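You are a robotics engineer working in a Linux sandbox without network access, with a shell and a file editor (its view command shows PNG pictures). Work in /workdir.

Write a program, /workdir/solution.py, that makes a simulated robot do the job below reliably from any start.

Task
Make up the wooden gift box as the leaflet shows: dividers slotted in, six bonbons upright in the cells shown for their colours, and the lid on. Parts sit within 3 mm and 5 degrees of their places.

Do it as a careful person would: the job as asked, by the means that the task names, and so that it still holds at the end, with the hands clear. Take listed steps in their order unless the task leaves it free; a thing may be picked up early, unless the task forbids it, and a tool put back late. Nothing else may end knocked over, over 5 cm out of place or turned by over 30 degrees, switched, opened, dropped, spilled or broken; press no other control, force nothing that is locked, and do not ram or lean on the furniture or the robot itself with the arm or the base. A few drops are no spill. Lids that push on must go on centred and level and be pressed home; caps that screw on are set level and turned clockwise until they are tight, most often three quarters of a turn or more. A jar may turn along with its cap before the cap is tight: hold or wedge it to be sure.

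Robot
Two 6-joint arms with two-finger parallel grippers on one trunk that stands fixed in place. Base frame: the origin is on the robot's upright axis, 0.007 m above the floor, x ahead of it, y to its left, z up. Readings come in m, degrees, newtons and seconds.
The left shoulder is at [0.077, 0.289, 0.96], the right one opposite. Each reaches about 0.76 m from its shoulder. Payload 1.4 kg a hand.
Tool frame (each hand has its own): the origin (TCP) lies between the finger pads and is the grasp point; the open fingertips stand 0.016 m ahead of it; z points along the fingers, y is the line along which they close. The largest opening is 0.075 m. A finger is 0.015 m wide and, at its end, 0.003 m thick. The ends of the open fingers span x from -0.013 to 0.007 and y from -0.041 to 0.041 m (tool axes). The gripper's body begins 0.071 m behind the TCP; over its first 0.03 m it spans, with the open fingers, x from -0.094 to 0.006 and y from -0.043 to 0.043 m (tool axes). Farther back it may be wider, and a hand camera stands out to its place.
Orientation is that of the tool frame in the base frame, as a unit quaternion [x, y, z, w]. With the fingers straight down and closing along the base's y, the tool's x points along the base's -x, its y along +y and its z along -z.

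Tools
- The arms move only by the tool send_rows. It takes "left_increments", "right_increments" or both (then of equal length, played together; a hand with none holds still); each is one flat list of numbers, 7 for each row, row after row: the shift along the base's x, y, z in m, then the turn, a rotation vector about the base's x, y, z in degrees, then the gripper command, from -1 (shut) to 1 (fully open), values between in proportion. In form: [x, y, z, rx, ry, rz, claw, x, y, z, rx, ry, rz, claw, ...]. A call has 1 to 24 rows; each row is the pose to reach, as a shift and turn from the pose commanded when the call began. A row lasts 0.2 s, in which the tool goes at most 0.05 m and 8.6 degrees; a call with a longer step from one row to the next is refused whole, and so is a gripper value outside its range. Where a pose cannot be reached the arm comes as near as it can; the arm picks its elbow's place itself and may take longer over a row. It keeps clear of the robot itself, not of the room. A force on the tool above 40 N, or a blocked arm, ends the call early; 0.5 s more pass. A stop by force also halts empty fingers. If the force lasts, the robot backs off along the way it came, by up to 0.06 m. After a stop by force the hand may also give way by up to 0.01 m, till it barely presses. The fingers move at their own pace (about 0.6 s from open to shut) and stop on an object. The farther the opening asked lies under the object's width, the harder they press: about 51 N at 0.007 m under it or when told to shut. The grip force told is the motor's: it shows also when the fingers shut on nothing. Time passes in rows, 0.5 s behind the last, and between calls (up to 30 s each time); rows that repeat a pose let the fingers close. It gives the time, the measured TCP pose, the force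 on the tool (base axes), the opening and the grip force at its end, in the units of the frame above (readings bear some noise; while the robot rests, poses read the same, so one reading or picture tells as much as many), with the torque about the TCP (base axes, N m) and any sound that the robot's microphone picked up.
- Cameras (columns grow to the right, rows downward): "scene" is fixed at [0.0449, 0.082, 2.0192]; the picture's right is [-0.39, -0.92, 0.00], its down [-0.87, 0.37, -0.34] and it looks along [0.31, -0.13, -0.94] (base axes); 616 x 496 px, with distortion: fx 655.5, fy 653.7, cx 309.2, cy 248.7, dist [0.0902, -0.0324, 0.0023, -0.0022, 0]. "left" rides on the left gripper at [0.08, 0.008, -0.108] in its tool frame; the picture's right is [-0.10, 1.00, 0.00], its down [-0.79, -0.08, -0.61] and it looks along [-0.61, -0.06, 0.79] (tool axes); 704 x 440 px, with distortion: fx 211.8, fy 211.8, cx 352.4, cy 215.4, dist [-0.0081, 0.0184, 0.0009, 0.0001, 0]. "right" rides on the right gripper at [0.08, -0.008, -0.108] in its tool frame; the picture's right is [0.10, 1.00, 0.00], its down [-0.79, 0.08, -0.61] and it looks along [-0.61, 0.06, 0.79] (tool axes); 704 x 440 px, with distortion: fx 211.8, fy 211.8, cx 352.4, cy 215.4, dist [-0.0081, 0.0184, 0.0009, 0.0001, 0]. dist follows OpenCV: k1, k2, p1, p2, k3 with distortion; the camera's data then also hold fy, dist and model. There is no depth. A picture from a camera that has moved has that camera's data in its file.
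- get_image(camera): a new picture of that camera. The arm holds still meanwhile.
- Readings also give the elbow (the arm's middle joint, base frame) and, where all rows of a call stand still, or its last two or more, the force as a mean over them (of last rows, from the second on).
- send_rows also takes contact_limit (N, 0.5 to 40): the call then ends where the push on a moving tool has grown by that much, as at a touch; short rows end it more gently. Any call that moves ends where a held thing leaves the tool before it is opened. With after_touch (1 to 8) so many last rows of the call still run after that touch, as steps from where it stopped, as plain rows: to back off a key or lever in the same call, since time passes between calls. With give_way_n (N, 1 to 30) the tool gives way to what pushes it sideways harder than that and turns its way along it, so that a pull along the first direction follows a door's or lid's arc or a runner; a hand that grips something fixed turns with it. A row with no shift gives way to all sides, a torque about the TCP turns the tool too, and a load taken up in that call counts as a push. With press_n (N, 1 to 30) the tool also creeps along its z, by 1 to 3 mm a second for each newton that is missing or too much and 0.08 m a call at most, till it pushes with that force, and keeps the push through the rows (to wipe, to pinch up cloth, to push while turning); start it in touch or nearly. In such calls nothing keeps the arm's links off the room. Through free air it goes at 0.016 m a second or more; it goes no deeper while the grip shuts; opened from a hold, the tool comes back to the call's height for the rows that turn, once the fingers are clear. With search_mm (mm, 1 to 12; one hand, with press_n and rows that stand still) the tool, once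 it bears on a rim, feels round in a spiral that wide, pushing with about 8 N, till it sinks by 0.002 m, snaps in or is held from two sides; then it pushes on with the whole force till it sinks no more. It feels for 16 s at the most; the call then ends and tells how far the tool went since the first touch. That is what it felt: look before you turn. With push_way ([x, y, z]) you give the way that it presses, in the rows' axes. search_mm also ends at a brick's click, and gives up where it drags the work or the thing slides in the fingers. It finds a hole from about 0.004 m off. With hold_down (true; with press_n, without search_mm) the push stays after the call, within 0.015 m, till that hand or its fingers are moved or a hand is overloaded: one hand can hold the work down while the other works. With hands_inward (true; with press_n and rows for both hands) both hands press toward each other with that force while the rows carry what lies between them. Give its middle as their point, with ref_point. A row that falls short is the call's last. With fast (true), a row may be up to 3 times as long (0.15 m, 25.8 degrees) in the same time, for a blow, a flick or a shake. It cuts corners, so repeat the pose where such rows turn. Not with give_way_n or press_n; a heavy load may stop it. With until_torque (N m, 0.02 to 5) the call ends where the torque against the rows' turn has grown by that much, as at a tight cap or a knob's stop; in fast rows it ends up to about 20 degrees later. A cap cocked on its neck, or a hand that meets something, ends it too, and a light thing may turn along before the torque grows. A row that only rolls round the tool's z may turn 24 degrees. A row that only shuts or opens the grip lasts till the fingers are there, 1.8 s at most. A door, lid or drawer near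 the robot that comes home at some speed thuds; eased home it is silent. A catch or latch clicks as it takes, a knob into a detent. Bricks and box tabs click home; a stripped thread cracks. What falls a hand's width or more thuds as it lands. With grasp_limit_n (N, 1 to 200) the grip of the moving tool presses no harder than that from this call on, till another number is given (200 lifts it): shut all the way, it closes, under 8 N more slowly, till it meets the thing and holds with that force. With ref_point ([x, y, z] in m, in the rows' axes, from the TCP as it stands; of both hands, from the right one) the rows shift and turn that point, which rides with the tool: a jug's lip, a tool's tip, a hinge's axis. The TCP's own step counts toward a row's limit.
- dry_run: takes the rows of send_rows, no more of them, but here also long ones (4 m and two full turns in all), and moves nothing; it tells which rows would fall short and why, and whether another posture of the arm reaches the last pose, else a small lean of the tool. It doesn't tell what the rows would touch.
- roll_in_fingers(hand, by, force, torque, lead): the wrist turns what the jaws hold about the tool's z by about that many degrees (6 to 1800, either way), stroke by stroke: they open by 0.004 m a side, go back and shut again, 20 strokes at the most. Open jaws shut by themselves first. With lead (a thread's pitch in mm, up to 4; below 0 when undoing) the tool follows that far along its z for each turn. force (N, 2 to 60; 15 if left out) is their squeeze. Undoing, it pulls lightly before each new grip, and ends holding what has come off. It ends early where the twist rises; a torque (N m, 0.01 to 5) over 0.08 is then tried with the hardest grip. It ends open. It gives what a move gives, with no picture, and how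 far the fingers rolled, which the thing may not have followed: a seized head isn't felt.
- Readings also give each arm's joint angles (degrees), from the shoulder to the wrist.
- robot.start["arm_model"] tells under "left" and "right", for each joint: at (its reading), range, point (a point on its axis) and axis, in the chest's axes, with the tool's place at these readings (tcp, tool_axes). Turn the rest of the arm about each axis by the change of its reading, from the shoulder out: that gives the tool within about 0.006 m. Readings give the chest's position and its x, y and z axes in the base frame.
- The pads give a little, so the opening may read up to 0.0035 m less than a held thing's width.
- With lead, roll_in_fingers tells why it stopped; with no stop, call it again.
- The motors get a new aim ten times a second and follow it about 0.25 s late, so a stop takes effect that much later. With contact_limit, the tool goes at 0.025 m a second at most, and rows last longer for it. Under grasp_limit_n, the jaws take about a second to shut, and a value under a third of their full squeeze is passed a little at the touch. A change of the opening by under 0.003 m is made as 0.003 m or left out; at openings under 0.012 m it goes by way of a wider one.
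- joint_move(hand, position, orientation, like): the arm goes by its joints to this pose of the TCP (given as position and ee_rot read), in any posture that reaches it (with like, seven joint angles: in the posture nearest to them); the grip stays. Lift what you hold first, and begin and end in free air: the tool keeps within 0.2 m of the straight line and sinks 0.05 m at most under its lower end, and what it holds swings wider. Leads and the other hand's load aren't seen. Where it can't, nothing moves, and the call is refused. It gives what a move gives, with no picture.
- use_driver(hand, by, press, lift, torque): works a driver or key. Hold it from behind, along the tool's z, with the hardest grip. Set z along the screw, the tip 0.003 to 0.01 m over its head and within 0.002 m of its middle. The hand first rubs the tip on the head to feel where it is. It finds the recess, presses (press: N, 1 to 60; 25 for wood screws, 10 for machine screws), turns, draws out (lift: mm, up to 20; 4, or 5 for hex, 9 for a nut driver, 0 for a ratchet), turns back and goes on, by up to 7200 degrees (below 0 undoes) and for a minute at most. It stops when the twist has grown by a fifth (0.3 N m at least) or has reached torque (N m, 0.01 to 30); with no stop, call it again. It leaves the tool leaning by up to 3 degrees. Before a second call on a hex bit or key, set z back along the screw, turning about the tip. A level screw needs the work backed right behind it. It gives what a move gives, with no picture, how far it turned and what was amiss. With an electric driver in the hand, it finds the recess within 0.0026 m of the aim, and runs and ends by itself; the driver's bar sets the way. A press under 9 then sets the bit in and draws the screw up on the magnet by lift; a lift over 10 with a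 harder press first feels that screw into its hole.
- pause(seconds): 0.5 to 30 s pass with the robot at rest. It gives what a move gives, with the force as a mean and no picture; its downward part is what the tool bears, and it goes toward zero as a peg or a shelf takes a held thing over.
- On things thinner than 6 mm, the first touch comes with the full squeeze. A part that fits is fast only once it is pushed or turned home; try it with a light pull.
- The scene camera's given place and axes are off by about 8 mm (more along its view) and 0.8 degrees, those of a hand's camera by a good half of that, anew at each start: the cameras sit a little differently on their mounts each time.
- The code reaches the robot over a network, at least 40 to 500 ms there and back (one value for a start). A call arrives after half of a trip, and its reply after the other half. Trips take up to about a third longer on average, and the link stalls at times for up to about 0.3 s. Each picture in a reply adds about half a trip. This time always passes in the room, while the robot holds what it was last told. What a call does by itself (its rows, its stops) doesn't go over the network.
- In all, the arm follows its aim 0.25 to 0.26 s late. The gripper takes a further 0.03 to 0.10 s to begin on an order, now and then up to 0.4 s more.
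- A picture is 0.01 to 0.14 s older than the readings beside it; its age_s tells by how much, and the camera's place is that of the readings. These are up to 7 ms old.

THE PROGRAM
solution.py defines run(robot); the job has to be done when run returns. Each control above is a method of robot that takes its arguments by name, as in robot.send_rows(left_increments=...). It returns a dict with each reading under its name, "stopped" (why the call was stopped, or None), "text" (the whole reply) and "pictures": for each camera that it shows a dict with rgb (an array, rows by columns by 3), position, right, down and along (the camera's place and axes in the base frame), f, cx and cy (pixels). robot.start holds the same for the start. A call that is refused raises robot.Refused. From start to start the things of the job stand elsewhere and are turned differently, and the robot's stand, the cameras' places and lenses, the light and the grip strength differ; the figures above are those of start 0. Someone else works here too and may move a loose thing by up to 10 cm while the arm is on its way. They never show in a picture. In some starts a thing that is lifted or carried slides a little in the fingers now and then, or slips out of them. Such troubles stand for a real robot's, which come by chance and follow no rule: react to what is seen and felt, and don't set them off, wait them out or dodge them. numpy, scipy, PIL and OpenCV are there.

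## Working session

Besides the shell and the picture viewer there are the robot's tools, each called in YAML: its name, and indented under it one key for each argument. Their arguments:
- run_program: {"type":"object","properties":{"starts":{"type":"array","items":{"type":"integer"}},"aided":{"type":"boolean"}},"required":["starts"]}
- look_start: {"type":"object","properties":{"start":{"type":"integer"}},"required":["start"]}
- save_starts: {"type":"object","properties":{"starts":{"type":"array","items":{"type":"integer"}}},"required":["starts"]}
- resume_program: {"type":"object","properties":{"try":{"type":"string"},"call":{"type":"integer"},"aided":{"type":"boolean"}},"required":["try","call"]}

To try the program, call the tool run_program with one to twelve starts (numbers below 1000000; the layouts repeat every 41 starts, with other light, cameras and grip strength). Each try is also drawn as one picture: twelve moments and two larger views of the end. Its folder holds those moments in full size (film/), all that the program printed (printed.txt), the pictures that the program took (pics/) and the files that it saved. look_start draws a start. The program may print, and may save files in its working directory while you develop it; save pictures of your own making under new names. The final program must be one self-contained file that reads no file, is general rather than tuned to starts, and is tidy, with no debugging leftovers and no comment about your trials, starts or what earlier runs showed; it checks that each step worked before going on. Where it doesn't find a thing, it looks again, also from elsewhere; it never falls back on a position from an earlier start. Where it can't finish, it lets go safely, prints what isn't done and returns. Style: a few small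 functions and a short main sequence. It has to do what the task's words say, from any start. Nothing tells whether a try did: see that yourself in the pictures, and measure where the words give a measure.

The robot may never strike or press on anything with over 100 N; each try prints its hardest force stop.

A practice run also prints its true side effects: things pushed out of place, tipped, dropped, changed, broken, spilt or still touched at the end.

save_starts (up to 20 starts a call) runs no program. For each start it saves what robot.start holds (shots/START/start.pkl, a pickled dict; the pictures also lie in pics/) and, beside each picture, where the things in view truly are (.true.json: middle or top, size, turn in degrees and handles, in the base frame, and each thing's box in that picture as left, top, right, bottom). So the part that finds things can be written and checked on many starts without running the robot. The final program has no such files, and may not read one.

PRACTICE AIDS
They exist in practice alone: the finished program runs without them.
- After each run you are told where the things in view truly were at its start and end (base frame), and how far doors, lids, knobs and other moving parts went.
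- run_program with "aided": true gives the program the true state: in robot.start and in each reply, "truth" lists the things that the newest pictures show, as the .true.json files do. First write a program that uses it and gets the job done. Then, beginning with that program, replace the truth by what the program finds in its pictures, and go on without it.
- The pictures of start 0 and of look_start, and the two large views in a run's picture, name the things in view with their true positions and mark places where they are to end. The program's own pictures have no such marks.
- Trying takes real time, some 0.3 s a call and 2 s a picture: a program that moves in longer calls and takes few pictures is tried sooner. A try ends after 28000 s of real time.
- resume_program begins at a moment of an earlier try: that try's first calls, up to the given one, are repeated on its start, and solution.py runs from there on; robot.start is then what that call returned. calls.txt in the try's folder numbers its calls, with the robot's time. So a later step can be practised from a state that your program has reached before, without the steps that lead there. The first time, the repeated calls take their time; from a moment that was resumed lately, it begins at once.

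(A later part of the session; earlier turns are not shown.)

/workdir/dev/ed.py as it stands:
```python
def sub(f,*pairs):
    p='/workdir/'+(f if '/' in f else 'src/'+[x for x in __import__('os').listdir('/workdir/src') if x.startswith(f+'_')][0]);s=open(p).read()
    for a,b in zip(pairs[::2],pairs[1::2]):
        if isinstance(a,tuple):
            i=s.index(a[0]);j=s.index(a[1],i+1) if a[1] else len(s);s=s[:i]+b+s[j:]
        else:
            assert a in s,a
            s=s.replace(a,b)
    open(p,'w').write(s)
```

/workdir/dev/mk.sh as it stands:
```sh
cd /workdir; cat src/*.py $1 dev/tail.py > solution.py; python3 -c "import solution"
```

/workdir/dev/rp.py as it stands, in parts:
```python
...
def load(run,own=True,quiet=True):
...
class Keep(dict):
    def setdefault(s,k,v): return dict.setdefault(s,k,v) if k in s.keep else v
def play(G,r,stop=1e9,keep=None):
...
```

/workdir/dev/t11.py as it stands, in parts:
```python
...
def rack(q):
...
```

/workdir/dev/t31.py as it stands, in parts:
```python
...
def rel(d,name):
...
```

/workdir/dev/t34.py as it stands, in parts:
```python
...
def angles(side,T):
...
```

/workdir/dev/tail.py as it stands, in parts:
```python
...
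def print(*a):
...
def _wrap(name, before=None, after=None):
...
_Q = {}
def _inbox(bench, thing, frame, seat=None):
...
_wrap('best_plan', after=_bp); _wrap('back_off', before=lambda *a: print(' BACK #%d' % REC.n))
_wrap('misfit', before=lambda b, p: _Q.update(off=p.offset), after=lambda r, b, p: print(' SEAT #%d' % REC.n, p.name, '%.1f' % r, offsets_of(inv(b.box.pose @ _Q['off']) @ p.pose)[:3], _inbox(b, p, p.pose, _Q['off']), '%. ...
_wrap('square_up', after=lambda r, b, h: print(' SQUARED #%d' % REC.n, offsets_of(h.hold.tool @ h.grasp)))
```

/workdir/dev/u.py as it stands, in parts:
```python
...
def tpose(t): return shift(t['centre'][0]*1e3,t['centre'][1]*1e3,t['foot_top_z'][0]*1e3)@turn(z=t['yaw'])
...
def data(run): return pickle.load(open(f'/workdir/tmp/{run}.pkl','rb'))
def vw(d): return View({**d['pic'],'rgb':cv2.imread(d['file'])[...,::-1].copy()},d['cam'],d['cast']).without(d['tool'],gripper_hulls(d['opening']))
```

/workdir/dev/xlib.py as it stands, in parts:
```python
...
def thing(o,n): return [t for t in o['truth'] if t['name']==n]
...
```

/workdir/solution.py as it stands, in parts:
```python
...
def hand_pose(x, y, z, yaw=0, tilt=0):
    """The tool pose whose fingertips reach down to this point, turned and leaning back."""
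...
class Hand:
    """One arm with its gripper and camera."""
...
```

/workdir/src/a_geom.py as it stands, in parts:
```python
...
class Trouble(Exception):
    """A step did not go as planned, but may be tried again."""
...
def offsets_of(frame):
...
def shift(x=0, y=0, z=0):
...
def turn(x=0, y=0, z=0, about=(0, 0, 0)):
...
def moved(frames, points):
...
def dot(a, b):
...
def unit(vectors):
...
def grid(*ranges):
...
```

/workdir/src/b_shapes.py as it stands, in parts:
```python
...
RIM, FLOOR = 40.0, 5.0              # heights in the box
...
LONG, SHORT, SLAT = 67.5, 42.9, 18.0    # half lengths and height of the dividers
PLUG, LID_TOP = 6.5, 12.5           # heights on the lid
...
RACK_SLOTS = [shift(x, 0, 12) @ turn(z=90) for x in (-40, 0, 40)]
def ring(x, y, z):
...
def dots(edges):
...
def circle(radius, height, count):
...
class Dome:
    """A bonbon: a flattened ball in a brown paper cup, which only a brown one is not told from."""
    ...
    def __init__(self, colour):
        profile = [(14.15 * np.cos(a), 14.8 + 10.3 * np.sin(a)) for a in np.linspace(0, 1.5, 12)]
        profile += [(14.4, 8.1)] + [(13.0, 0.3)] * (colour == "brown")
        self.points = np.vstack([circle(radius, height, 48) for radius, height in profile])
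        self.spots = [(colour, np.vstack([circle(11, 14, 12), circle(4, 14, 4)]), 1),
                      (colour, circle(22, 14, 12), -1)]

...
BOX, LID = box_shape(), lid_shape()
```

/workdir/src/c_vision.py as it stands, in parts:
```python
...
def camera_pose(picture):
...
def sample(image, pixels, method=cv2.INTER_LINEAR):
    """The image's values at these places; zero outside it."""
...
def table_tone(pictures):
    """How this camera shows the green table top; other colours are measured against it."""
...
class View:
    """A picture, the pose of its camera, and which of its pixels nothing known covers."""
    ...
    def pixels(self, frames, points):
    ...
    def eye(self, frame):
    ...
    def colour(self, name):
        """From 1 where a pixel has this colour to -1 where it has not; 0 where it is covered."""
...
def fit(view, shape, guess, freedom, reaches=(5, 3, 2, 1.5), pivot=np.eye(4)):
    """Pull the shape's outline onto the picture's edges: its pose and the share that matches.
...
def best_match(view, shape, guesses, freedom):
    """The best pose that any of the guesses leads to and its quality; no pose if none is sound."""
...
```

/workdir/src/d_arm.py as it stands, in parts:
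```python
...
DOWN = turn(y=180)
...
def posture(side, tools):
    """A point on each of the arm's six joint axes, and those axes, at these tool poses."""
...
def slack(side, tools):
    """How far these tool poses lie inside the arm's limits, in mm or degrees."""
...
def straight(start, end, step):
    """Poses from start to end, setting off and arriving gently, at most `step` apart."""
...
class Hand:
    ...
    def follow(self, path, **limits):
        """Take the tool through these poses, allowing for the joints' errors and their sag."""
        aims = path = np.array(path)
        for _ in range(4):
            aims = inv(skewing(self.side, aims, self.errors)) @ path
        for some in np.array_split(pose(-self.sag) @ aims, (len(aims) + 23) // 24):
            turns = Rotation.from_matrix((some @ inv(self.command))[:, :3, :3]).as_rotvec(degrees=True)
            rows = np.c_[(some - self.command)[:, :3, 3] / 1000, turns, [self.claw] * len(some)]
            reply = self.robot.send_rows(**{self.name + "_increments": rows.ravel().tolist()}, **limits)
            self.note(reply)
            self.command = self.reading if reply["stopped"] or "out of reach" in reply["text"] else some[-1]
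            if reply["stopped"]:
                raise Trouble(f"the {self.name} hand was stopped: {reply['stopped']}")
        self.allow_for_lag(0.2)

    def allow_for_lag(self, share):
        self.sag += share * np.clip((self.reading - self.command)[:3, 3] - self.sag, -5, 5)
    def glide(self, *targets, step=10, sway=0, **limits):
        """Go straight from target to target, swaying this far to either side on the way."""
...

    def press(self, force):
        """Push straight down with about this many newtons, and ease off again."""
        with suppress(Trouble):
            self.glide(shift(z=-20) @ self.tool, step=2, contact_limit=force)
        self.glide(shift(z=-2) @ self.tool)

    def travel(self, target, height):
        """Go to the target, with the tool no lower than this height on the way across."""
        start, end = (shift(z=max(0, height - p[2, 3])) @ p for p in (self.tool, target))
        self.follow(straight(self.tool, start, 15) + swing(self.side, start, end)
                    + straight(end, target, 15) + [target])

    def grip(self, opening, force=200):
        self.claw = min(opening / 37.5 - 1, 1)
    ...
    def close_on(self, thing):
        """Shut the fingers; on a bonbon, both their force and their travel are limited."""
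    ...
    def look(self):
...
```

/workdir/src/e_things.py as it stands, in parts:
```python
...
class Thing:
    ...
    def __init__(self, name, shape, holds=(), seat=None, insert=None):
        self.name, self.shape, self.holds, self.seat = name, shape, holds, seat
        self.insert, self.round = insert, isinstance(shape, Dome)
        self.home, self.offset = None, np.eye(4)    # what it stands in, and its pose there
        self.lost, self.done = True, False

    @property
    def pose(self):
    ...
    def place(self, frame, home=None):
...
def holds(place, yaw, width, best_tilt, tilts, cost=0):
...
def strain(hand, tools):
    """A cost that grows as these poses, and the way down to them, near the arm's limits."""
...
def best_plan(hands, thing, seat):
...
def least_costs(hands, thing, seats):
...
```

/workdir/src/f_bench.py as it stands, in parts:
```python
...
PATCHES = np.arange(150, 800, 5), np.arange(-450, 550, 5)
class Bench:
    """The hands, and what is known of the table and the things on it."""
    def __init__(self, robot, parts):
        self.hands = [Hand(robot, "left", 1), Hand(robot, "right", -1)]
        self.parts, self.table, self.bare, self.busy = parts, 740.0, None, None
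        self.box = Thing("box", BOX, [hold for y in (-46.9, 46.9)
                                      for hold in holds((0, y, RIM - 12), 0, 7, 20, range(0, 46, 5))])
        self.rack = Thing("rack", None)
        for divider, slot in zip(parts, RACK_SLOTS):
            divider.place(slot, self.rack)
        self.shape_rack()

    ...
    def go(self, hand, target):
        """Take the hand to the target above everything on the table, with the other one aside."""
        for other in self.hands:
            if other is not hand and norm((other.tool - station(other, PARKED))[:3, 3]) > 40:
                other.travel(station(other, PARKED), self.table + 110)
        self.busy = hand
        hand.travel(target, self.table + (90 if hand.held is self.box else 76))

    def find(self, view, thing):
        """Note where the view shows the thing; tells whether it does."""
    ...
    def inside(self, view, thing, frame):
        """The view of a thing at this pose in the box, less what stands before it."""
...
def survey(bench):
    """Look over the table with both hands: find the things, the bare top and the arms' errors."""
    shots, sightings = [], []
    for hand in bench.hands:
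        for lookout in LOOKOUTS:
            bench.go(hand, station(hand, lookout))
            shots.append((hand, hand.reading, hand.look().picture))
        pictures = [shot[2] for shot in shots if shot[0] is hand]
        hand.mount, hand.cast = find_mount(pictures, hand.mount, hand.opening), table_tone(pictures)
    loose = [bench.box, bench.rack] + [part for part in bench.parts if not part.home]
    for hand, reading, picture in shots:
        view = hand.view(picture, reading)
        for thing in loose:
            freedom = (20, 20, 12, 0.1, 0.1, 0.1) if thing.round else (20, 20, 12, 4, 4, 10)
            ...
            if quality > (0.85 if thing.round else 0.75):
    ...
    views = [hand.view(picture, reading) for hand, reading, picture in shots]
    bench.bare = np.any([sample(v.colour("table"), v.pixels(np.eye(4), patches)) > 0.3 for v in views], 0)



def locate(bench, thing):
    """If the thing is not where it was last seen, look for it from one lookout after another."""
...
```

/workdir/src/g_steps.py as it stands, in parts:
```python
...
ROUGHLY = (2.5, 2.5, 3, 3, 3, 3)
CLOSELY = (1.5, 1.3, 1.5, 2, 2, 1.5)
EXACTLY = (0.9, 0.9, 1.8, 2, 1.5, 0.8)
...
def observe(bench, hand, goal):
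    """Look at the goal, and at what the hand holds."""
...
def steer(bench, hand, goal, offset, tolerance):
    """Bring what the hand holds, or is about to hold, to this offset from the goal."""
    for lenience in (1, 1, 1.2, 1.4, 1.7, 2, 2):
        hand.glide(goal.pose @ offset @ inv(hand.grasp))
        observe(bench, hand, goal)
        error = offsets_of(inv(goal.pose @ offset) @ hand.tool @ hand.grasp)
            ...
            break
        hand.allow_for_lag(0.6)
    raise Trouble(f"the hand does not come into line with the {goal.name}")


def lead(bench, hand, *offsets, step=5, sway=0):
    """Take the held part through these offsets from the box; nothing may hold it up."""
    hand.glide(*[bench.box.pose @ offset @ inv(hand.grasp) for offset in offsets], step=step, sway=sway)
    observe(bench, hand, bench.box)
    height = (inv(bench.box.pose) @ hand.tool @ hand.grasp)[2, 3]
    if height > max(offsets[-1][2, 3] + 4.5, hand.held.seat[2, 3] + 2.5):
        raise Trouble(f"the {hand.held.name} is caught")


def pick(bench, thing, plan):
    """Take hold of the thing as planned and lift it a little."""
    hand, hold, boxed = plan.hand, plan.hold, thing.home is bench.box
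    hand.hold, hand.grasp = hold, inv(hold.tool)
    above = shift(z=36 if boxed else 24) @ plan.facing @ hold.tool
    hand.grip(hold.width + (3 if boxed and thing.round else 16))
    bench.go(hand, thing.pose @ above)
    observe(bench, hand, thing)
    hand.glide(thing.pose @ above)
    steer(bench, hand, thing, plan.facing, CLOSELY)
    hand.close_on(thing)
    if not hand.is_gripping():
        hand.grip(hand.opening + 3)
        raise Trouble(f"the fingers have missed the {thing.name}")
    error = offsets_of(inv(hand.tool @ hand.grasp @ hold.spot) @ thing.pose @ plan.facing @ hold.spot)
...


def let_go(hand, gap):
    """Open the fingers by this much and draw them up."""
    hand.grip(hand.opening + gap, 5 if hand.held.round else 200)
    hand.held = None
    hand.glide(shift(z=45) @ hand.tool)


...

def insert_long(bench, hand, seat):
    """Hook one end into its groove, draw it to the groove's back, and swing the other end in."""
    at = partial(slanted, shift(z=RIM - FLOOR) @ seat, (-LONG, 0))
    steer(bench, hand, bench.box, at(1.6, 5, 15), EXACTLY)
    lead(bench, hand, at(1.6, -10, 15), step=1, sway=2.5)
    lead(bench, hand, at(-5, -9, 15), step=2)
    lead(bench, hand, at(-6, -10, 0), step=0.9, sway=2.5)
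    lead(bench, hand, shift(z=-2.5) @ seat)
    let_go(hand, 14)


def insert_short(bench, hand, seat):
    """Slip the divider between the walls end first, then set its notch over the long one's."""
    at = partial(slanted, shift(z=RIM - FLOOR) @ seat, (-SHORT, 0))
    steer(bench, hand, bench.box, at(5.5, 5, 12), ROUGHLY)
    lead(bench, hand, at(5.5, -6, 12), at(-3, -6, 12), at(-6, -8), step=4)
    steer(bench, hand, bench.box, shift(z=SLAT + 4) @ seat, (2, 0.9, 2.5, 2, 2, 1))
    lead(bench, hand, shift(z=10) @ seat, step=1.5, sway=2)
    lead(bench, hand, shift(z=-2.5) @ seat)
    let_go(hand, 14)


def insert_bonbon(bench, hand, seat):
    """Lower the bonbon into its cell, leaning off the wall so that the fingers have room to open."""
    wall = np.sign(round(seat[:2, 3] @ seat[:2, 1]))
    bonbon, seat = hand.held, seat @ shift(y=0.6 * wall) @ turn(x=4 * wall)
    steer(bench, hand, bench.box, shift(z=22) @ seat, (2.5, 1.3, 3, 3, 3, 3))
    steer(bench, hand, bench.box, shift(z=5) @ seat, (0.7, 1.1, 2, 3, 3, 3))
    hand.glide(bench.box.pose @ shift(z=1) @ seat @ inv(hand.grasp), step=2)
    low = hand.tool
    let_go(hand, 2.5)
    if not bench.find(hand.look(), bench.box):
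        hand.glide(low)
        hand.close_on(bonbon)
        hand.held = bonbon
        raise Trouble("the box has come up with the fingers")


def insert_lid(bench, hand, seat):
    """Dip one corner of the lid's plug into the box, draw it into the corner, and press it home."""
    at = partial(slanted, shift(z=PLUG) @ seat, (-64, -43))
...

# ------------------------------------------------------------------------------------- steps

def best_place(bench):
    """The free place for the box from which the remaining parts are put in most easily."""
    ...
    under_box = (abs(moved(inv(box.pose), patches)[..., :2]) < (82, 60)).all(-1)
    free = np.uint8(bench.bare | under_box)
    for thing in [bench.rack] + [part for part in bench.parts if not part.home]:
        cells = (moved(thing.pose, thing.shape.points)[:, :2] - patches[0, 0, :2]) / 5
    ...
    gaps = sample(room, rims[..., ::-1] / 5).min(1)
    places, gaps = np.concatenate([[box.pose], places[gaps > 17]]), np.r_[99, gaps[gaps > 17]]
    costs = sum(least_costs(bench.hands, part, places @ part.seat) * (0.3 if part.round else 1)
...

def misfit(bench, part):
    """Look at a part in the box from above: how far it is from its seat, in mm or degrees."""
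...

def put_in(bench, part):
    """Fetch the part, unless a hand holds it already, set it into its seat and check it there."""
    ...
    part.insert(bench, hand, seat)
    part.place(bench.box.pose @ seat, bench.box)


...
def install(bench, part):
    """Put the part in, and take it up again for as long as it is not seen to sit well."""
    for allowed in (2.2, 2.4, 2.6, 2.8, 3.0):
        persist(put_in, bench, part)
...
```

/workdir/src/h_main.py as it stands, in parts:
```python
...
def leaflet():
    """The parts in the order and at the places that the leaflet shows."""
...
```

```bash
cd /workdir/dev && cat > t37.py <<'E'
import sys;sys.argv=sys.argv[:1]+['014_start7']
from t31 import *
S=[]
for run in ('014_start0','014_start25','015_start0','015_start5','015_start7','015_start20','015_start25'):
    D=data(run);N=sorted(D)
    for i,n in enumerate(N[:-3]):
        d=D[n];k=D[N[i+1]]['held']
        if not d['held'] and k and 'bonbon' in k and k in d['found'] and k not in d['in']:
            P=[moved(inv(D[m]['tool']),[rel(D[m],k)])[0] for m in N[i+1:i+5] if D[m]['held']==k and rel(D[m],k) is not None]
            j=i
            while k in D[N[j-1]]['found'] and D[N[j]]['tool'][2,3]<d['tool'][2,3]+15: j-=1
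            if P: S.append((run[-2:]+k[:3],D[N[j]],d,D[N[i+1]],k.split()[0],pose(moved(d['tool'],[np.mean(P,0)])[0]-[0,0,13])))
def err(v,f,T):
    e=v.eye(T);T=T@turn(z=np.degrees(np.arctan2(-e[1],-e[0])));return offsets_of(inv(T)@f)[:3]
def toz(v,f,z):
    c=f[:3,3]+[0,0,14];e=v.camera[:3,3];return pose(e+(c-e)*(z+14-e[2])/(c[2]-e[2])-[0,0,14])
class Full(Dome):
    def outline(self, eye):
        rays = (self.points - eye) @ np.linalg.svd([eye])[2].T
        hull = cv2.convexHull(np.float32(rays[:, 1:] / rays[:, :1]), returnPoints=False).ravel()
        a,b = self.points[hull], self.points[np.roll(hull, 1)];return (a+b)/2,unit(b-a)
FR=(20,20,20,.01,.01,.01)
if __name__=='__main__':
  R={}
  for name,d1,d2,d3,c,T in S:
    v1,v2=vw(d1),vw(d2);F=lambda v,s:fit(v,s,T@shift(1,0,1),FR)[0]
    m1,m2,f1,f2=F(v1,Dome(c)),F(v2,Dome(c)),F(v1,Full(c)),F(v2,Full(c))
    for k,f in dict(m1=m1,m2=m2,f1=f1,f2=f2,m2z1=toz(v2,m2,m1[2,3]),f2z1=toz(v2,f2,f1[2,3]),m2tab=toz(v2,m2,d2['table']+4.5),f2tab=toz(v2,f2,d2['table']+4.5),m2true=toz(v2,m2,T[2,3]),f2true=toz(v2,f2,T[2,3]),mix=toz(v2,f2,(f1[2,3]+f2[2,3]+d2['table']+4.5)/3)).items(): R.setdefault(k,[]).append(err(v2,f,T))
    R.setdefault('ztab',[]).append([T[2,3]-d2['table'],0,0])
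  C=np.array([s[4] for s in S]);print(len(S),sorted(set(C)))
  for k,E in R.items():
    E=np.array(E);print('%7s'%k,E.mean(0),'sd',E.std(0).round(2).tolist(),'by colour',np.array([E[C==c,0].mean() for c in sorted(set(C))]),np.array([E[C==c,0].std() for c in sorted(set(C))]))
  print(np.array(R['ztab'])[:,0])
E
python3 t37.py
```

```text
35 [np.str_('brown'), np.str_('green'), np.str_('orange'), np.str_('pink'), np.str_('purple'), np.str_('white')]
     m1 [ 0.3 -0.2 -0.4] sd [1.82, 0.94, 2.25] by colour [ 2.3 -0.8 -0.4  0.3  0.7 -0.6] [1.  1.6 1.5 1.4 1.3 1.7]
     m2 [ 0.7  0.2 -0.4] sd [1.19, 0.74, 1.15] by colour [0.1 0.3 0.4 1.1 2.3 0.4] [1.3 0.9 0.9 0.7 0.9 1.1]
     f1 [-1.1 -0.1  1.3] sd [2.58, 0.91, 2.09] by colour [-4.9 -0.8 -0.3  0.3  0.7 -0.4] [1.9 1.8 1.6 1.6 1.5 1.8]
     f2 [0.2 0.1 0.2] sd [2.09, 0.71, 1.58] by colour [-3.3  0.5  0.7  1.5  2.1  0.8] [1.3 1.  0.9 0.9 1.  1.2]
   m2z1 [ 0.7  0.2 -0.4] sd [2.22, 0.74, 2.25] by colour [ 4.2 -0.6 -0.6  0.6  0.7 -0.4] [1.7 1.2 1.4 0.9 1.  1.4]
   f2z1 [-1.4  0.1  1.3] sd [2.8, 0.7, 2.09] by colour [-6.  -0.8 -0.6  0.5  0.8 -0.4] [1.8 1.4 1.4 1.  1.2 1.5]
  m2tab [-0.6  0.2  0.6] sd [2.5, 0.73, 1.81] by colour [-2.3 -0.4 -0.3  0.1  0.3 -0.6] [3.4 2.5 1.8 1.6 2.8 0.9]
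  f2tab [-0.4  0.1  0.6] sd [2.2, 0.71, 1.81] by colour [-0.9 -0.5 -0.4 -0.   0.3 -0.8] [3.  2.5 1.8 1.5 2.5 0.9]
 m2true [0.2 0.2 0. ] sd [1.61, 0.74, 0.0] by colour [-1.3  0.5  0.5  1.3  1.  -0.4] [1.6 1.  0.9 1.1 1.  2. ]
 f2true [0.4 0.1 0. ] sd [1.42, 0.71, 0.0] by colour [ 0.1  0.4  0.4  1.1  1.1 -0.6] [1.3 1.1 0.9 1.1 1.2 2.1]
    mix [-0.5  0.1  0.7] sd [1.98, 0.71, 1.55] by colour [-3.4 -0.3 -0.1  0.7  1.1 -0.1] [1.5 1.3 1.3 1.1 1.5 1. ]
   ztab [3.9 0.  0. ] sd [1.81, 0.0, 0.0] by colour [3.7 3.8 3.9 3.6 3.9 4.3] [2.  2.1 1.1 1.2 2.5 1.7]
[0.8 0.3 3.1 3.  6.8 1.4 3.8 4.6 3.7 4.4 3.8 1.6 1.5 2.6 3.8 4.8 4.7 3.2 3.5 3.6 5.  6.6 4.8 6.2 6.6 6.2 5.9 5.5 7.6 2.6 3.5 2.8 2.7 1.9 1.7]
```

```bash
cd /workdir/dev && cat > t38.py <<'E'
import rp,sys,cv2,numpy as np
G,r=rp.load(sys.argv[1],own=False);B={}
def bp(b): B['b']=b;raise SystemExit
G['best_place']=bp;rp.play(G,r,1e9,());b=B['b'];globals().update(G)
im=np.dstack([np.uint8(b.bare)*200]*3)
for t in [b.box,b.rack]+b.parts:
    for p in moved(t.pose,t.shape.points): 
        i,j=((p[:2]-(150,-450))/5).round().astype(int);im[min(i,129),j]=(0,0,255)
cv2.imwrite('/workdir/tmp/a.png',np.hstack([cv2.resize(im[::-1,::-1],(677,440),interpolation=0),cv2.imread(r.idx[sorted(r.idx)[3]])]))
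E
python3 t38.py 015_start11
```

```text
(no output)
```

View /workdir/tmp/a.png

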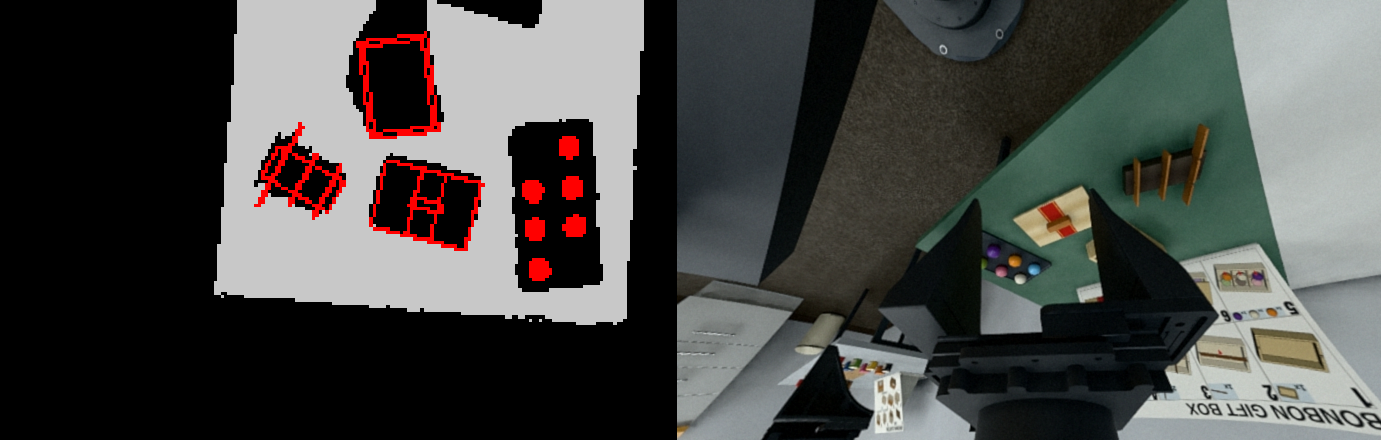

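```bash
cd /workdir && ls shots | wc -l; ls shots/11 shots/11/pics; python3 -c "
import json,glob
d=json.load(open(glob.glob('shots/11/pics/*scene*true.json')[0]));print(d if isinstance(d,list) and 0 else str(d)[:600])
print([ (t['name'],t.get('size')) for t in (d if isinstance(d,list) else d['things']) if 'dish' in t['name'] or 'leaf' in t['name']])"; grep -l "shots" dev/t*.py | tail -3
```

```text
52
shots/11:
pics
start.pkl

shots/11/pics:
000_left.json
000_left.png
000_left.true.json
000_right.json
000_right.png
000_right.true.json
000_scene.json
000_scene.png
000_scene.true.json
{'time_s': 0.0, 'things': [{'name': 'wooden gift box', 'centre': [0.669, -0.022, 0.752], 'size': [0.144, 0.101, 0.04], 'yaw': 8.0, 'tilt': 0, 'foot_top_z': [0.732, 0.772], 'box': [193, 272, 290, 334]}, {'name': 'long divider', 'centre': [0.547, 0.15, 0.753], 'size': [0.135, 0.003, 0.018], 'yaw': -28.0, 'tilt': 0, 'foot_top_z': [0.744, 0.762], 'box': [264, 370, 345, 426]}, {'name': 'short divider', 'centre': [0.528, 0.115, 0.753], 'size': [0.086, 0.003, 0.018], 'yaw': -28.0, 'tilt': 0, 'foot_top_z': [0.744, 0.762], 'box': [295, 360, 346, 397]}, {'name': 'short divider', 'centre': [0.51, 0.079, 
[('bonbon dish', [0.125, 0.245, 0.008])]
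dev/t24.py
dev/t5.py
dev/t6.py
```

```bash
cd /workdir/dev && python3 - <<'E'
from ed import sub
sub('b', ("        profile = [(14.15", "        self.points = np.vstack([circle(radius"),
'''        girth = 13.95 if colour == "purple" else 14.1       # a dark one looks a little slimmer
        profile = [(girth * np.cos(a), 14.8 + 10.3 * np.sin(a)) for a in np.linspace(0, 1.5, 12)]
        profile += [(girth + 0.25, 8.1)] + [(13.0, 0.3)] * (colour == "brown")
''')
sub('d', '''        self.allow_for_lag(0.2)

''', '''
''', '''    def press(self, force):''', '''    def settle(self, target):
        """Come down on the target from above: the joints' friction then acts alike each time."""
        self.glide(shift(z=7) @ target, target, step=3)
        self.allow_for_lag(0.8)

    def press(self, force):''', '''+ straight(end, target, 15) + [target])
''', '''+ straight(end, target, 15) + [target])
        self.allow_for_lag(0.4)
''')
sub('g', "        hand.glide(goal.pose @ offset @ inv(hand.grasp))\n", "        hand.settle(goal.pose @ offset @ inv(hand.grasp))\n",
"        hand.allow_for_lag(0.6)\n", "",
("def lead(", "def pick("), '''def lead(bench, hand, *offsets, step=5, sway=0):
    """Take the held part through these offsets from the box."""
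    hand.glide(*[bench.box.pose @ offset @ inv(hand.grasp) for offset in offsets], step=step, sway=sway)


def sink(bench, hand, *offsets, **manner):
    """Lead the held part down through these offsets, and see that nothing has held it up."""
    lead(bench, hand, *offsets, **manner)
    observe(bench, hand, bench.box)
    height = (inv(bench.box.pose) @ hand.tool @ hand.grasp)[2, 3]
    if height > max(offsets[-1][2, 3] + 4, hand.held.seat[2, 3] + 2.5):
        raise Trouble(f"the {hand.held.name} is caught")


''',
("    hand, hold, boxed = plan", "    hand.close_on(thing)"), '''    hand, hold, boxed = plan.hand, plan.hold, thing.home is bench.box
    hand.hold, hand.grasp = hold, inv(hold.tool)
    above = shift(z=36 if boxed else 24) @ plan.facing @ hold.tool
    hand.grip(hold.width + (2 if boxed and thing.round else 16))
    bench.go(hand, thing.pose @ above)
    observe(bench, hand, thing)
    hand.glide(thing.pose @ above)
    steer(bench, hand, thing, shift(z=14 * boxed) @ plan.facing, EXACTLY if boxed else CLOSELY)
    if boxed:
        hand.glide(thing.pose @ plan.facing @ hold.tool, step=3)
        observe(bench, hand, thing)
''',
("    hand.grip(hand.opening + gap, 5", "    hand.held = None"), '''    for _ in range(3):
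        if hand.opening < hand.hold.width + 0.7:
            hand.grip(hand.opening + gap, 5 if hand.held.round else 200)
''',
("def insert_long(", "# ------------------------------------------------------------------------------------- steps"),
'''def insert_long(bench, hand, seat):
    """Dip one end into its groove and draw it to the groove's back, so that the other end fits."""
    at = partial(slanted, shift(z=RIM - FLOOR) @ seat, (-LONG, 0))
    steer(bench, hand, bench.box, at(1.4, 3, 10), EXACTLY)
    sink(bench, hand, at(1.4, -5.5, 10), at(-1.5, -7, 10), step=1, sway=1)
    sink(bench, hand, at(-2.5, -15, 10), step=0.7, sway=1.2)
    sink(bench, hand, at(0, -17), shift(z=-2.5) @ seat, step=2.5)
    let_go(hand, 14)


def insert_short(bench, hand, seat):
    """Slip the divider between the walls end first, then set its notch over the long one's."""
    at = partial(slanted, shift(z=RIM - FLOOR) @ seat, (-SHORT, 0))
    steer(bench, hand, bench.box, at(5, 5, 12), ROUGHLY)
    sink(bench, hand, at(5, -6, 12), at(-2, -6, 12), at(-4, -8), step=3)
    steer(bench, hand, bench.box, shift(z=SLAT + 4) @ seat, (2, 0.9, 2.5, 2, 2, 1))
    sink(bench, hand, shift(z=10) @ seat, step=1.2, sway=1.2)
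    sink(bench, hand, shift(z=-2.5) @ seat, step=3)
    let_go(hand, 14)


def leaning(seat):
    """A bonbon's seat, leaning off the wall at its side so that the fingers have room to open."""
    wall = np.sign(round(seat[:2, 3] @ seat[:2, 1]))
    return seat @ shift(y=0.4 * wall) @ turn(x=4 * wall)


def insert_bonbon(bench, hand, seat):
    """Lower the bonbon into the middle of its cell."""
    bonbon, seat = hand.held, leaning(seat)
    steer(bench, hand, bench.box, shift(z=22) @ seat, (2.5, 1.3, 3, 3, 3, 3))
    steer(bench, hand, bench.box, shift(z=4) @ seat, (0.6, 0.8, 2, 3, 3, 3))
    lead(bench, hand, shift(z=0.5) @ seat, step=2)
    low = hand.tool
    let_go(hand, 2.5)
    if not bench.find(hand.look(), bench.box):
        hand.glide(low)
        hand.close_on(bonbon)
        hand.held = bonbon
        raise Trouble("the box has come up with the fingers")


def insert_lid(bench, hand, seat):
    """Dip one corner of the lid's plug into the box, draw it into the corner, and press it home."""
    at = partial(slanted, shift(z=PLUG) @ seat, (-64, -43))
    steer(bench, hand, bench.box, at(3.5, 4, 9), CLOSELY)
    lead(bench, hand, at(3.5, -4, 9), at(-2, -4.5, 9), at(-4, -6.5), step=2.5)
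    hand.press(20)
    let_go(hand, 16)


''',
("def misfit(", "def put_in("), '''def look_into(bench, hand, cell):
    """Look at a place in the box from as nearly straight above as the arm allows."""
    tilts, yaws = grid(range(0, 41, 5), range(0, 360, 15)).T
    tools = np.array([cell @ turn(z=yaw) @ turn(y=-tilt) for tilt, yaw in zip(tilts, yaws)])
    tools = tools @ DOWN @ shift(-50, 0, -72)
    off_picture = (inv(tools) @ bench.box.pose)[:, 0, 3]
    bench.go(hand, tools[np.argmin(strain(hand, tools) + tilts / 10 + off_picture / 60)])
    return observe(bench, hand, bench.box)


def misfit(bench, part):
    """How far a part that has been put in is seen to be from its seat, in mm or degrees."""
    hand, box = part.plan.hand, bench.box
    seat = part.seat @ part.plan.way
    if part.round:
        locate(bench, box)
        view, freedom = look_into(bench, hand, box.pose @ seat), (3, 3, 0.1, 0.01, 0.01, 0.01)
    else:
        bench.go(hand, box.pose @ shift(z=45 if part.shape is LID else 85) @ seat @ part.plan.hold.tool)
        view, freedom = (hand.look(), (3, 3, 3, 2, 2, 2)) if part.shape is LID else (
            observe(bench, hand, box), (0.5, 0.5, 1, 0.1, 1, 1))
    guess = box.pose @ seat
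    frame, _ = best_match(bench.inside(view, part, guess), part.shape, [guess], freedom)
    if frame is None:
        part.place(guess)
        part.lost = True
        return np.inf
    x, y, z, *angles = offsets_of(inv(guess) @ frame)
    if part.round:      # if it has to be taken again, then from the sides where there is room
        seat = seat @ turn(z=90 * (abs(y) > abs(x)))
        x, y = (inv(box.pose @ seat) @ frame)[:2, 3]
        part.place(box.pose @ leaning(seat) @ shift(x, np.clip(y, -0.7, 0.7)), box)
        return np.hypot(x, y)
    part.place(*([frame] if part.shape is LID else [guess @ shift(z=max(z, 0)), box]))
    return max(z, norm(angles[:2]) if part.shape is LID else norm(angles) / 2)


''',
"    part.place(bench.box.pose @ seat, bench.box)\n", "    part.plan = plan\n",
"(2.2, 2.4, 2.6, 2.8, 3.0)", "(2.4, 2.5, 2.6, 2.8, 3.0)",
("    free = np.uint8(bench.bare | under_box)", "    for thing in [bench.rack]"), '''    brink = cv2.dilate(bench.top, np.ones((7, 7))) > bench.top
    free = np.uint8(bench.bare | under_box | brink)
''',
"gaps > 17", "gaps > 14")
sub('e', "        self.lost, self.done = True, False\n", "        self.lost, self.done, self.plan = True, False, None\n")
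sub('f', "self.parts, self.table, self.bare, self.busy = parts, 740.0, None, None", "self.parts, self.table = parts, 740.0\n        self.top = self.bare = None     # maps of the table's top, and of where nothing stands on it",
"        self.busy = hand\n", "",
'''for v in views], 0)

''', '''for v in views], 0)
    outlines = cv2.findContours(np.uint8(bench.bare), cv2.RETR_EXTERNAL, cv2.CHAIN_APPROX_SIMPLE)[0]
    bench.top = cv2.fillConvexPoly(np.zeros(bench.bare.shape, np.uint8),
                                   cv2.convexHull(max(outlines, key=cv2.contourArea)), 1)
''')
sub('dev/tail.py', ("_wrap('misfit'", "_wrap('square_up'"), '''def _seat(r, b, p):
    S = p.seat @ p.plan.way; f, q = max(_Q.get(id(p.shape), [(p.pose, 0)]), key=lambda x: x[1])
    print(' SEAT #%d' % REC.n, p.name, '%.1f' % r, offsets_of(inv(b.box.pose @ S) @ f)[:2 if p.round else 6], _inbox(b, p, p.pose, S), '%.2f' % q)
_wrap('misfit', after=_seat)
''')
E
cat > t39.py <<'E'
from u import *
for k in range(41):
    s=pickle.load(open(f'/workdir/shots/{k}/start.pkl','rb'));T={}
    for c in('left','right','scene'):
        L=json.load(open(f'/workdir/shots/{k}/pics/000_{c}.true.json'))['things']
        for t in L: T[t['name']]=t
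    class R: start=s
    b=Bench(R,leaflet());b.box.place(tpose(T['wooden gift box']));b.table=b.box.pose[2,3]
    rk=tpose(T['slat rack']);rk=rk@turn(z=180*((inv(rk)@tpose(T['long divider']))[0,3]>0));b.rack.place(rk)
    for p in b.parts[3:]: p.place(tpose(T.get(p.name if p.round else 'gift box lid',T['bonbon dish'])))
    P=grid(*PATCHES,[b.table]).reshape(len(PATCHES[0]),-1,3);g=0
    for c,p in s['pictures'].items():
        v=View(p,camera_pose(p),table_tone([p]));m=np.uint8(sample(v.colour('table'),v.pixels(np.eye(4),P))>0.6)
        if c!='scene': g=g|cv2.morphologyEx(m,cv2.MORPH_OPEN,np.ones((7,7)))
    b.top=cv2.fillConvexPoly(g*0,cv2.convexHull(cv2.findNonZero(g)),1)
    b.bare=(b.top>0)&~(abs(moved(inv(tpose(T['bonbon dish'])),P)[...,:2])<np.array(T['bonbon dish']['size'][:2])[::-1 if 0 else 1]*500+4).all(-1)
    d=np.array([tpose(T[n])[:3,3] for n in T if 'bonbon' in n]);loc=moved(inv(tpose(T['bonbon dish'])),d);ext=(126,66) if np.ptp(loc[:,0])>np.ptp(loc[:,1]) else (66,126)
    b.bare=(b.top>0)&~(abs(moved(inv(tpose(T['bonbon dish'])),P)[...,:2])<ext).all(-1)
    pl=best_place(b);q=b.box.pose if pl is None else pl
    c=np.array([least_costs(b.hands,p,[q@p.seat])[0] for p in b.parts])
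    edge=5*sample(cv2.distanceTransform(b.top,cv2.DIST_L2,5),(moved(q,dots(ring(72,50,0)))[:,:2]-P[0,0,:2])[:,::-1]/5).min()
    try: pl_=best_plan(b.hands,b.parts[0],q@b.parts[0].seat);sl=slack(pl_.hand.side,q@b.parts[0].seat@pl_.way@pl_.hold.tool)
    except Impossible: sl=-1
    print(k,offsets_of(b.box.pose)[[0,1,5]].round().astype(int),'' if pl is None else offsets_of(pl)[[0,1,5]].round().astype(int),'e%d s%d'%(edge,sl),'%.1f %.1f %.1f %.1f'%(c[0],c[1:3].max(),c[3:9].max(),c[9]))
E
python3 t39.py | sed 's/  */ /g'; cd ..; sh dev/mk.sh
```

```text
0 [464 -67 153] [450 -60 0] e117 s30 0.1 0.0 -0.0 5.0
1 [577 -31 49] [470 -60 120] e116 s25 0.0 -0.1 -0.1 0.2Traceback (most recent call last):
  File "/workdir/dev/t39.py", line 10, in <module>
    for p in b.parts[3:]: p.place(tpose(T.get(p.name if p.round else 'gift box lid',T['bonbon dish'])))
                                                                                    ~^^^^^^^^^^^^^^^
KeyError: 'bonbon dish'
```

```bash
cd /workdir/dev && python3 - <<'E'
from ed import sub
sub('dev/t39.py', "    class R: start=s\n", "    class R: start=s\n    if not all(n in T for n in ('bonbon dish','slat rack','long divider','gift box lid','wooden gift box')): continue\n")
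E
python3 t39.py | sed 's/  */ /g'
```

```text
0 [464 -67 153] [450 -60 0] e117 s30 0.1 0.0 -0.0 5.0
1 [577 -31 49] [470 -60 120] e116 s25 0.0 -0.1 -0.1 0.2
3 [642 3 -56] [460 0 30] e44 s35 0.0 -0.0 0.0 4.3
4 [562 -27 174] [440 20 30] e94 s42 -0.0 -0.1 0.0 1.3
5 [311 53 -44] e54 s46 0.0 0.0 0.0 0.3
6 [384 113 172] e117 s51 2.2 100.0 0.0 0.3
7 [ 538 70 -147] e89 s20 0.4 0.3 2.6 0.9
9 [ 482 89 -174] e162 s56 -0.0 -0.1 2.9 0.3
10 [ 455 96 -180] e107 s61 -0.1 -0.1 1.9 1.0
11 [669 -22 8] [380 40 75] e16 s44 0.1 0.0 -0.0 0.3
12 [452 20 -96] e190 s42 0.0 0.0 0.5 0.4
13 [ 578 -117 -161] [440 -40 30] e79 s29 -0.0 -0.1 -0.1 4.3
14 [461 19 -89] e183 s43 0.1 0.1 0.7 0.3
15 [451 44 47] e145 s31 0.2 0.0 0.5 0.3
16 [ 322 149 -138] e39 s-1 100.0 100.0 -0.0 0.3
18 [614 2 139] [460 -20 0] e81 s44 0.1 0.0 0.4 0.5
20 [475 4 104] e199 s46 -0.0 0.1 0.5 0.4
21 [372 94 37] e112 s39 -0.0 -0.1 0.3 0.4
22 [462 -53 89] e142 s22 0.1 0.5 -0.0 3.3
23 [307 37 96] e61 s63 -0.0 -0.0 -0.0 0.4
24 [501 10 69] e82 s10 1.9 0.1 2.2 3.4
25 [558 9 -7] [470 10 -60] e145 s51 0.0 0.0 0.0 0.9
26 [377 28 -89] e98 s58 0.0 0.0 -0.0 0.2
27 [415 -99 -2] e74 s24 0.2 0.1 -0.0 1.7
28 [432 64 104] e36 s58 0.1 0.0 1.0 1.5
30 [393 25 18] e128 s43 1.1 1.0 0.2 0.2
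31 [ 460 110 -169] e197 s59 0.1 0.0 1.4 0.4
32 [ 581 -23 -127] [340 -60 135] e3 s63 -0.0 -0.1 -0.0 0.4
33 [ 339 147 -178] e70 s58 0.7 100.0 0.3 0.3
35 [ 348 -23 -166] e49 s48 0.0 -0.0 0.4 0.0
36 [414 19 -95] e67 s49 0.1 0.0 3.4 3.1
37 [409 -71 -41] [ 410 -70 -150] e78 s26 -0.0 -0.1 -0.1 3.5
38 [ 509 53 -160] e199 s42 -0.0 0.0 2.9 0.3
39 [498 79 -25] [430 50 -60] e62 s59 0.1 0.1 0.0 1.2
40 [533 38 178] [460 0 105] e76 s50 -0.0 -0.0 -0.0 0.5
```

```bash
cd /workdir/dev && cat > t40.py <<'E'
from u import *
def parts(side,tools):
    (_, shoulder, elbow, cuff, _, _), (_, across, _, _, _, z) = posture(side, tools)
    down = unit(z - dot(z, across) * across)
    bend = np.arccos(np.clip(dot(unit(cuff - elbow), down), -1, 1))
    roll = np.arctan2(dot(tools[..., :3, 0], across), dot(tools[..., :3, 1], across))
    camera = moved(tools, [(80, 0, -108)])[..., 0]
    return np.concatenate([510 - norm(cuff - shoulder, axis=-1, keepdims=True), camera - 180, 99 - np.degrees(bend), 112 - abs(np.degrees(roll))], -1).round()
for k in (6,16,33):
    T={t['name']:t for c in('left','right','scene') for t in json.load(open(f'/workdir/shots/{k}/pics/000_{c}.true.json'))['things']}
    rk=tpose(T['slat rack']);rk=rk@turn(z=180*((inv(rk)@tpose(T['long divider']))[0,3]>0))
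    for p,s in zip(leaflet(),RACK_SLOTS):
        print(k,offsets_of(rk@s)[[0,1,2,5]],*[parts(side,rk@s@turn(z=f)@p.holds[0].tool) for side in (1,-1) for f in (0,180)])
s=pickle.load(open('/workdir/shots/6/start.pkl','rb'));m=s['arm_model']['left'];print([j['range'] for j in m['joints']] if 'joints' in m else m)
E
python3 t40.py | sed 's/  */ /g'
```

```text
6 [278.6 369.3 745. -11. ] [256. 20. 61. 88.] [331. 177. 66. -33.] [-183. 20. 5. 33.] [-172. 177. 5. 18.]
6 [271. 330. 745. -11.] [297. 7. 72. 95.] [322. 175. 55. -47.] [-139. 7. 6. 32.] [-135. 175. 3. 17.]
6 [263.4 290.7 745. -11. ] [306. -0. 73. 105.] [331. 167. 55. -59.] [-99. -0. 6. 33.] [-95. 167. 3. 16.]
16 [228. 348.5 742. 16. ] [306. -29. 66. 112.] [390. 125. 68. -68.] [-165. -29. 5. 56.] [-120. 125. 5. -5.]
16 [239. 310. 742. 16.] [330. -23. 75. 101.] [355. 141. 57. -53.] [-115. -23. 10. 57.] [-101. 141. -1. -9.]
16 [250. 271.5 742. 16. ] [318. -12. 74. 91.] [342. 152. 57. -40.] [-82. -12. 10. 59.] [-67. 152. -2. -11.]
33 [285.2 332.6 756. -27. ] [258. 34. 58. 82.] [326. 176. 62. -25.] [-140. 34. 4. 18.] [-151. 176. 4. 33.]
33 [267. 297. 756. -27.] [300. 11. 69. 89.] [323. 163. 52. -39.] [-104. 11. 2. 16.] [-107. 163. 5. 32.]
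33 [248.8 261.4 756. -27. ] [313. -7. 70. 99.] [337. 145. 51. -50.] [-64. -7. 1. 16.] [-68. 145. 4. 33.]
{'at': [13.2, 9.37, 0.0, 99.16, 71.7, 89.89, 12.92], 'range': [[-148.0, 173.0], [-88.0, 118.0], [0.0, 0.0], [2.0, 175.0], [-88.0, 88.0], [2.0, 178.0], [-118.0, 118.0]], 'point': [[0.06, 0.3, -0.0409], [0.0795, 0.2954, 0.0], [0.0795, 0.2954, 0.0], [0.1213, 0.2856, 0.2605], [0.366, 0.2282, 0.2395], [0.4042, 0.2193, 0.1653], [0.3656, 0.2283, 0.1302]], 'axis': [[0.0, 0.0, -1.0], [0.2283, 0.9736, 0.0], [0.0, 0.0, 0.0], [0.2283, 0.9736, 0.0], [0.2283, 0.9736, 0.0], [0.9736, -0.2283, -0.004], [0.0043, 0.0009, 1.0]], 'slides': [False, False, False, False, False, False, False], 'tcp': [0.321, 0.2284, -0.0006], 'tool_axes': [[-1.0, 0.0049, 0.0043], [0.0049, 1.0, -0.001], [-0.0043, -0.0009, -1.0]]}
```

```bash
cd /workdir && cat > dev/x5.py <<'E'
import re
def run(robot):
    h = Hand(robot, "left", 1)
    for y in (50, 150, 250, 300, 350, 400):
        res = []
        for tilt, z in ((0, 750), (0, 810), (10, 750), (10, 810), (20, 750), (20, 810)):
            P = hand_pose(0, y, z, 0, tilt); cx = moved(P, [(80, 0, -108)])[0, 0]; xs = np.arange(220, 90, -10)
            some = np.array([shift(x - cx) @ P for x in xs])
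            turns = Rotation.from_matrix((some @ inv(h.command))[:, :3, :3]).as_rotvec(degrees=True)
            rows = np.c_[(some - h.command)[:, :3, 3] / 1000, turns, [1] * len(some)]
            t = robot.dry_run(left_increments=rows.ravel().tolist())["text"]
            m = re.search(r'rows? (\d+)', t); res.append(int(xs[int(m.group(1)) - 1]) if m else None)
        print(' ', y, res)
        if y == 300: print(' ', t[:300])
E
sh dev/mk.sh dev/x5.py; sed -i 's/^    def pause(s, \*\*kw).*/&\n    def dry_run(s, **kw): return s.r.dry_run(**kw)/' solution.py
```

```text
(no output)
```

run_program:
  starts: [16]
  aided: true

```text
start 16: the program ran to its end; ended at 11 s after 36 calls; force stops 0; side effects: none; picture: runs/018_start16/film.png
truly, at the start (base frame, m): wooden gift box middle [0.322, 0.149, 0.75], turned -138.0 degrees; long divider middle [0.228, 0.348, 0.751], turned 16.0 degrees; short divider middle [0.239, 0.31, 0.751], turned 16.0 degrees; short divider middle [0.25, 0.271, 0.751], turned 16.0 degrees; brown bonbon middle [0.311, -0.007, 0.746], turned 98.0 degrees; purple bonbon middle [0.368, 0.0, 0.746], turned 98.0 degrees; green bonbon middle [0.376, -0.057, 0.746], turned 98.0 degrees; orange bonbon middle [0.426, 0.008, 0.746], turned 98.0 degrees; pink bonbon middle [0.433, -0.05, 0.746], turned 98.0 degrees; white bonbon middle [0.491, -0.042, 0.746], turned 98.0 degrees; gift box lid middle [0.485, 0.334, 0.744], turned -104.0 degrees; slat rack middle [0.239, 0.31, 0.739], turned -74.0 degrees; yellow bonbon middle [0.318, -0.065, 0.746], turned 98.0 degrees; blue bonbon middle [0.483, 0.016, 0.746], turned 98.0 degrees; bonbon dish middle [0.401, -0.025, 0.734], turned -82.0 degrees; gift box leaflet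 middle [0.704, 0.177, 0.863], turned -86.0 degrees
truly, at the end (base frame, m): wooden gift box middle [0.322, 0.149, 0.75], turned -138.0 degrees; long divider middle [0.228, 0.348, 0.751], turned 16.0 degrees; short divider middle [0.239, 0.31, 0.751], turned 16.0 degrees; short divider middle [0.25, 0.271, 0.751], turned 16.0 degrees; brown bonbon middle [0.311, -0.007, 0.746], turned 98.0 degrees; purple bonbon middle [0.368, 0.0, 0.746], turned 98.0 degrees; green bonbon middle [0.376, -0.057, 0.746], turned 98.0 degrees; orange bonbon middle [0.426, 0.008, 0.746], turned 98.0 degrees; pink bonbon middle [0.433, -0.05, 0.746], turned 98.0 degrees; white bonbon middle [0.491, -0.042, 0.746], turned 98.0 degrees; gift box lid middle [0.485, 0.334, 0.744], turned -104.0 degrees; slat rack middle [0.239, 0.31, 0.739], turned -74.0 degrees; yellow bonbon middle [0.318, -0.065, 0.746], turned 98.0 degrees; blue bonbon middle [0.483, 0.016, 0.746], turned 98.0 degrees; bonbon dish middle [0.401, -0.025, 0.734], turned -82.0 degrees; gift box leaflet middle [0.704, 0.177, 0.863], turned -86.0 degrees
END calls 0 pics 0 t 0 cpu 0
```

```bash
cd /workdir && cat runs/018*/out.txt; sh dev/mk.sh
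```

```text
  50 [None, None, 170, None, 180, None]
  150 [None, None, 170, None, 180, None]
  250 [110, 130, 170, 130, 180, 110]
  300 [120, 140, 170, 140, 180, 130]
  left hand would fall short: row 10, 11, 12, 13 (row 10: the arm would meet the robot's body; short by 0.004 m and 0.0 degrees; no clear posture reaches the last pose from here; it does with the tool turned by [-20.0, 21.0, -7.0] degrees about the base axes)
  350 [110, 100, 170, 100, 180, None]
  400 [None, None, 170, None, 180, None]
END calls 0 pics 0 t 0 cpu 0
```

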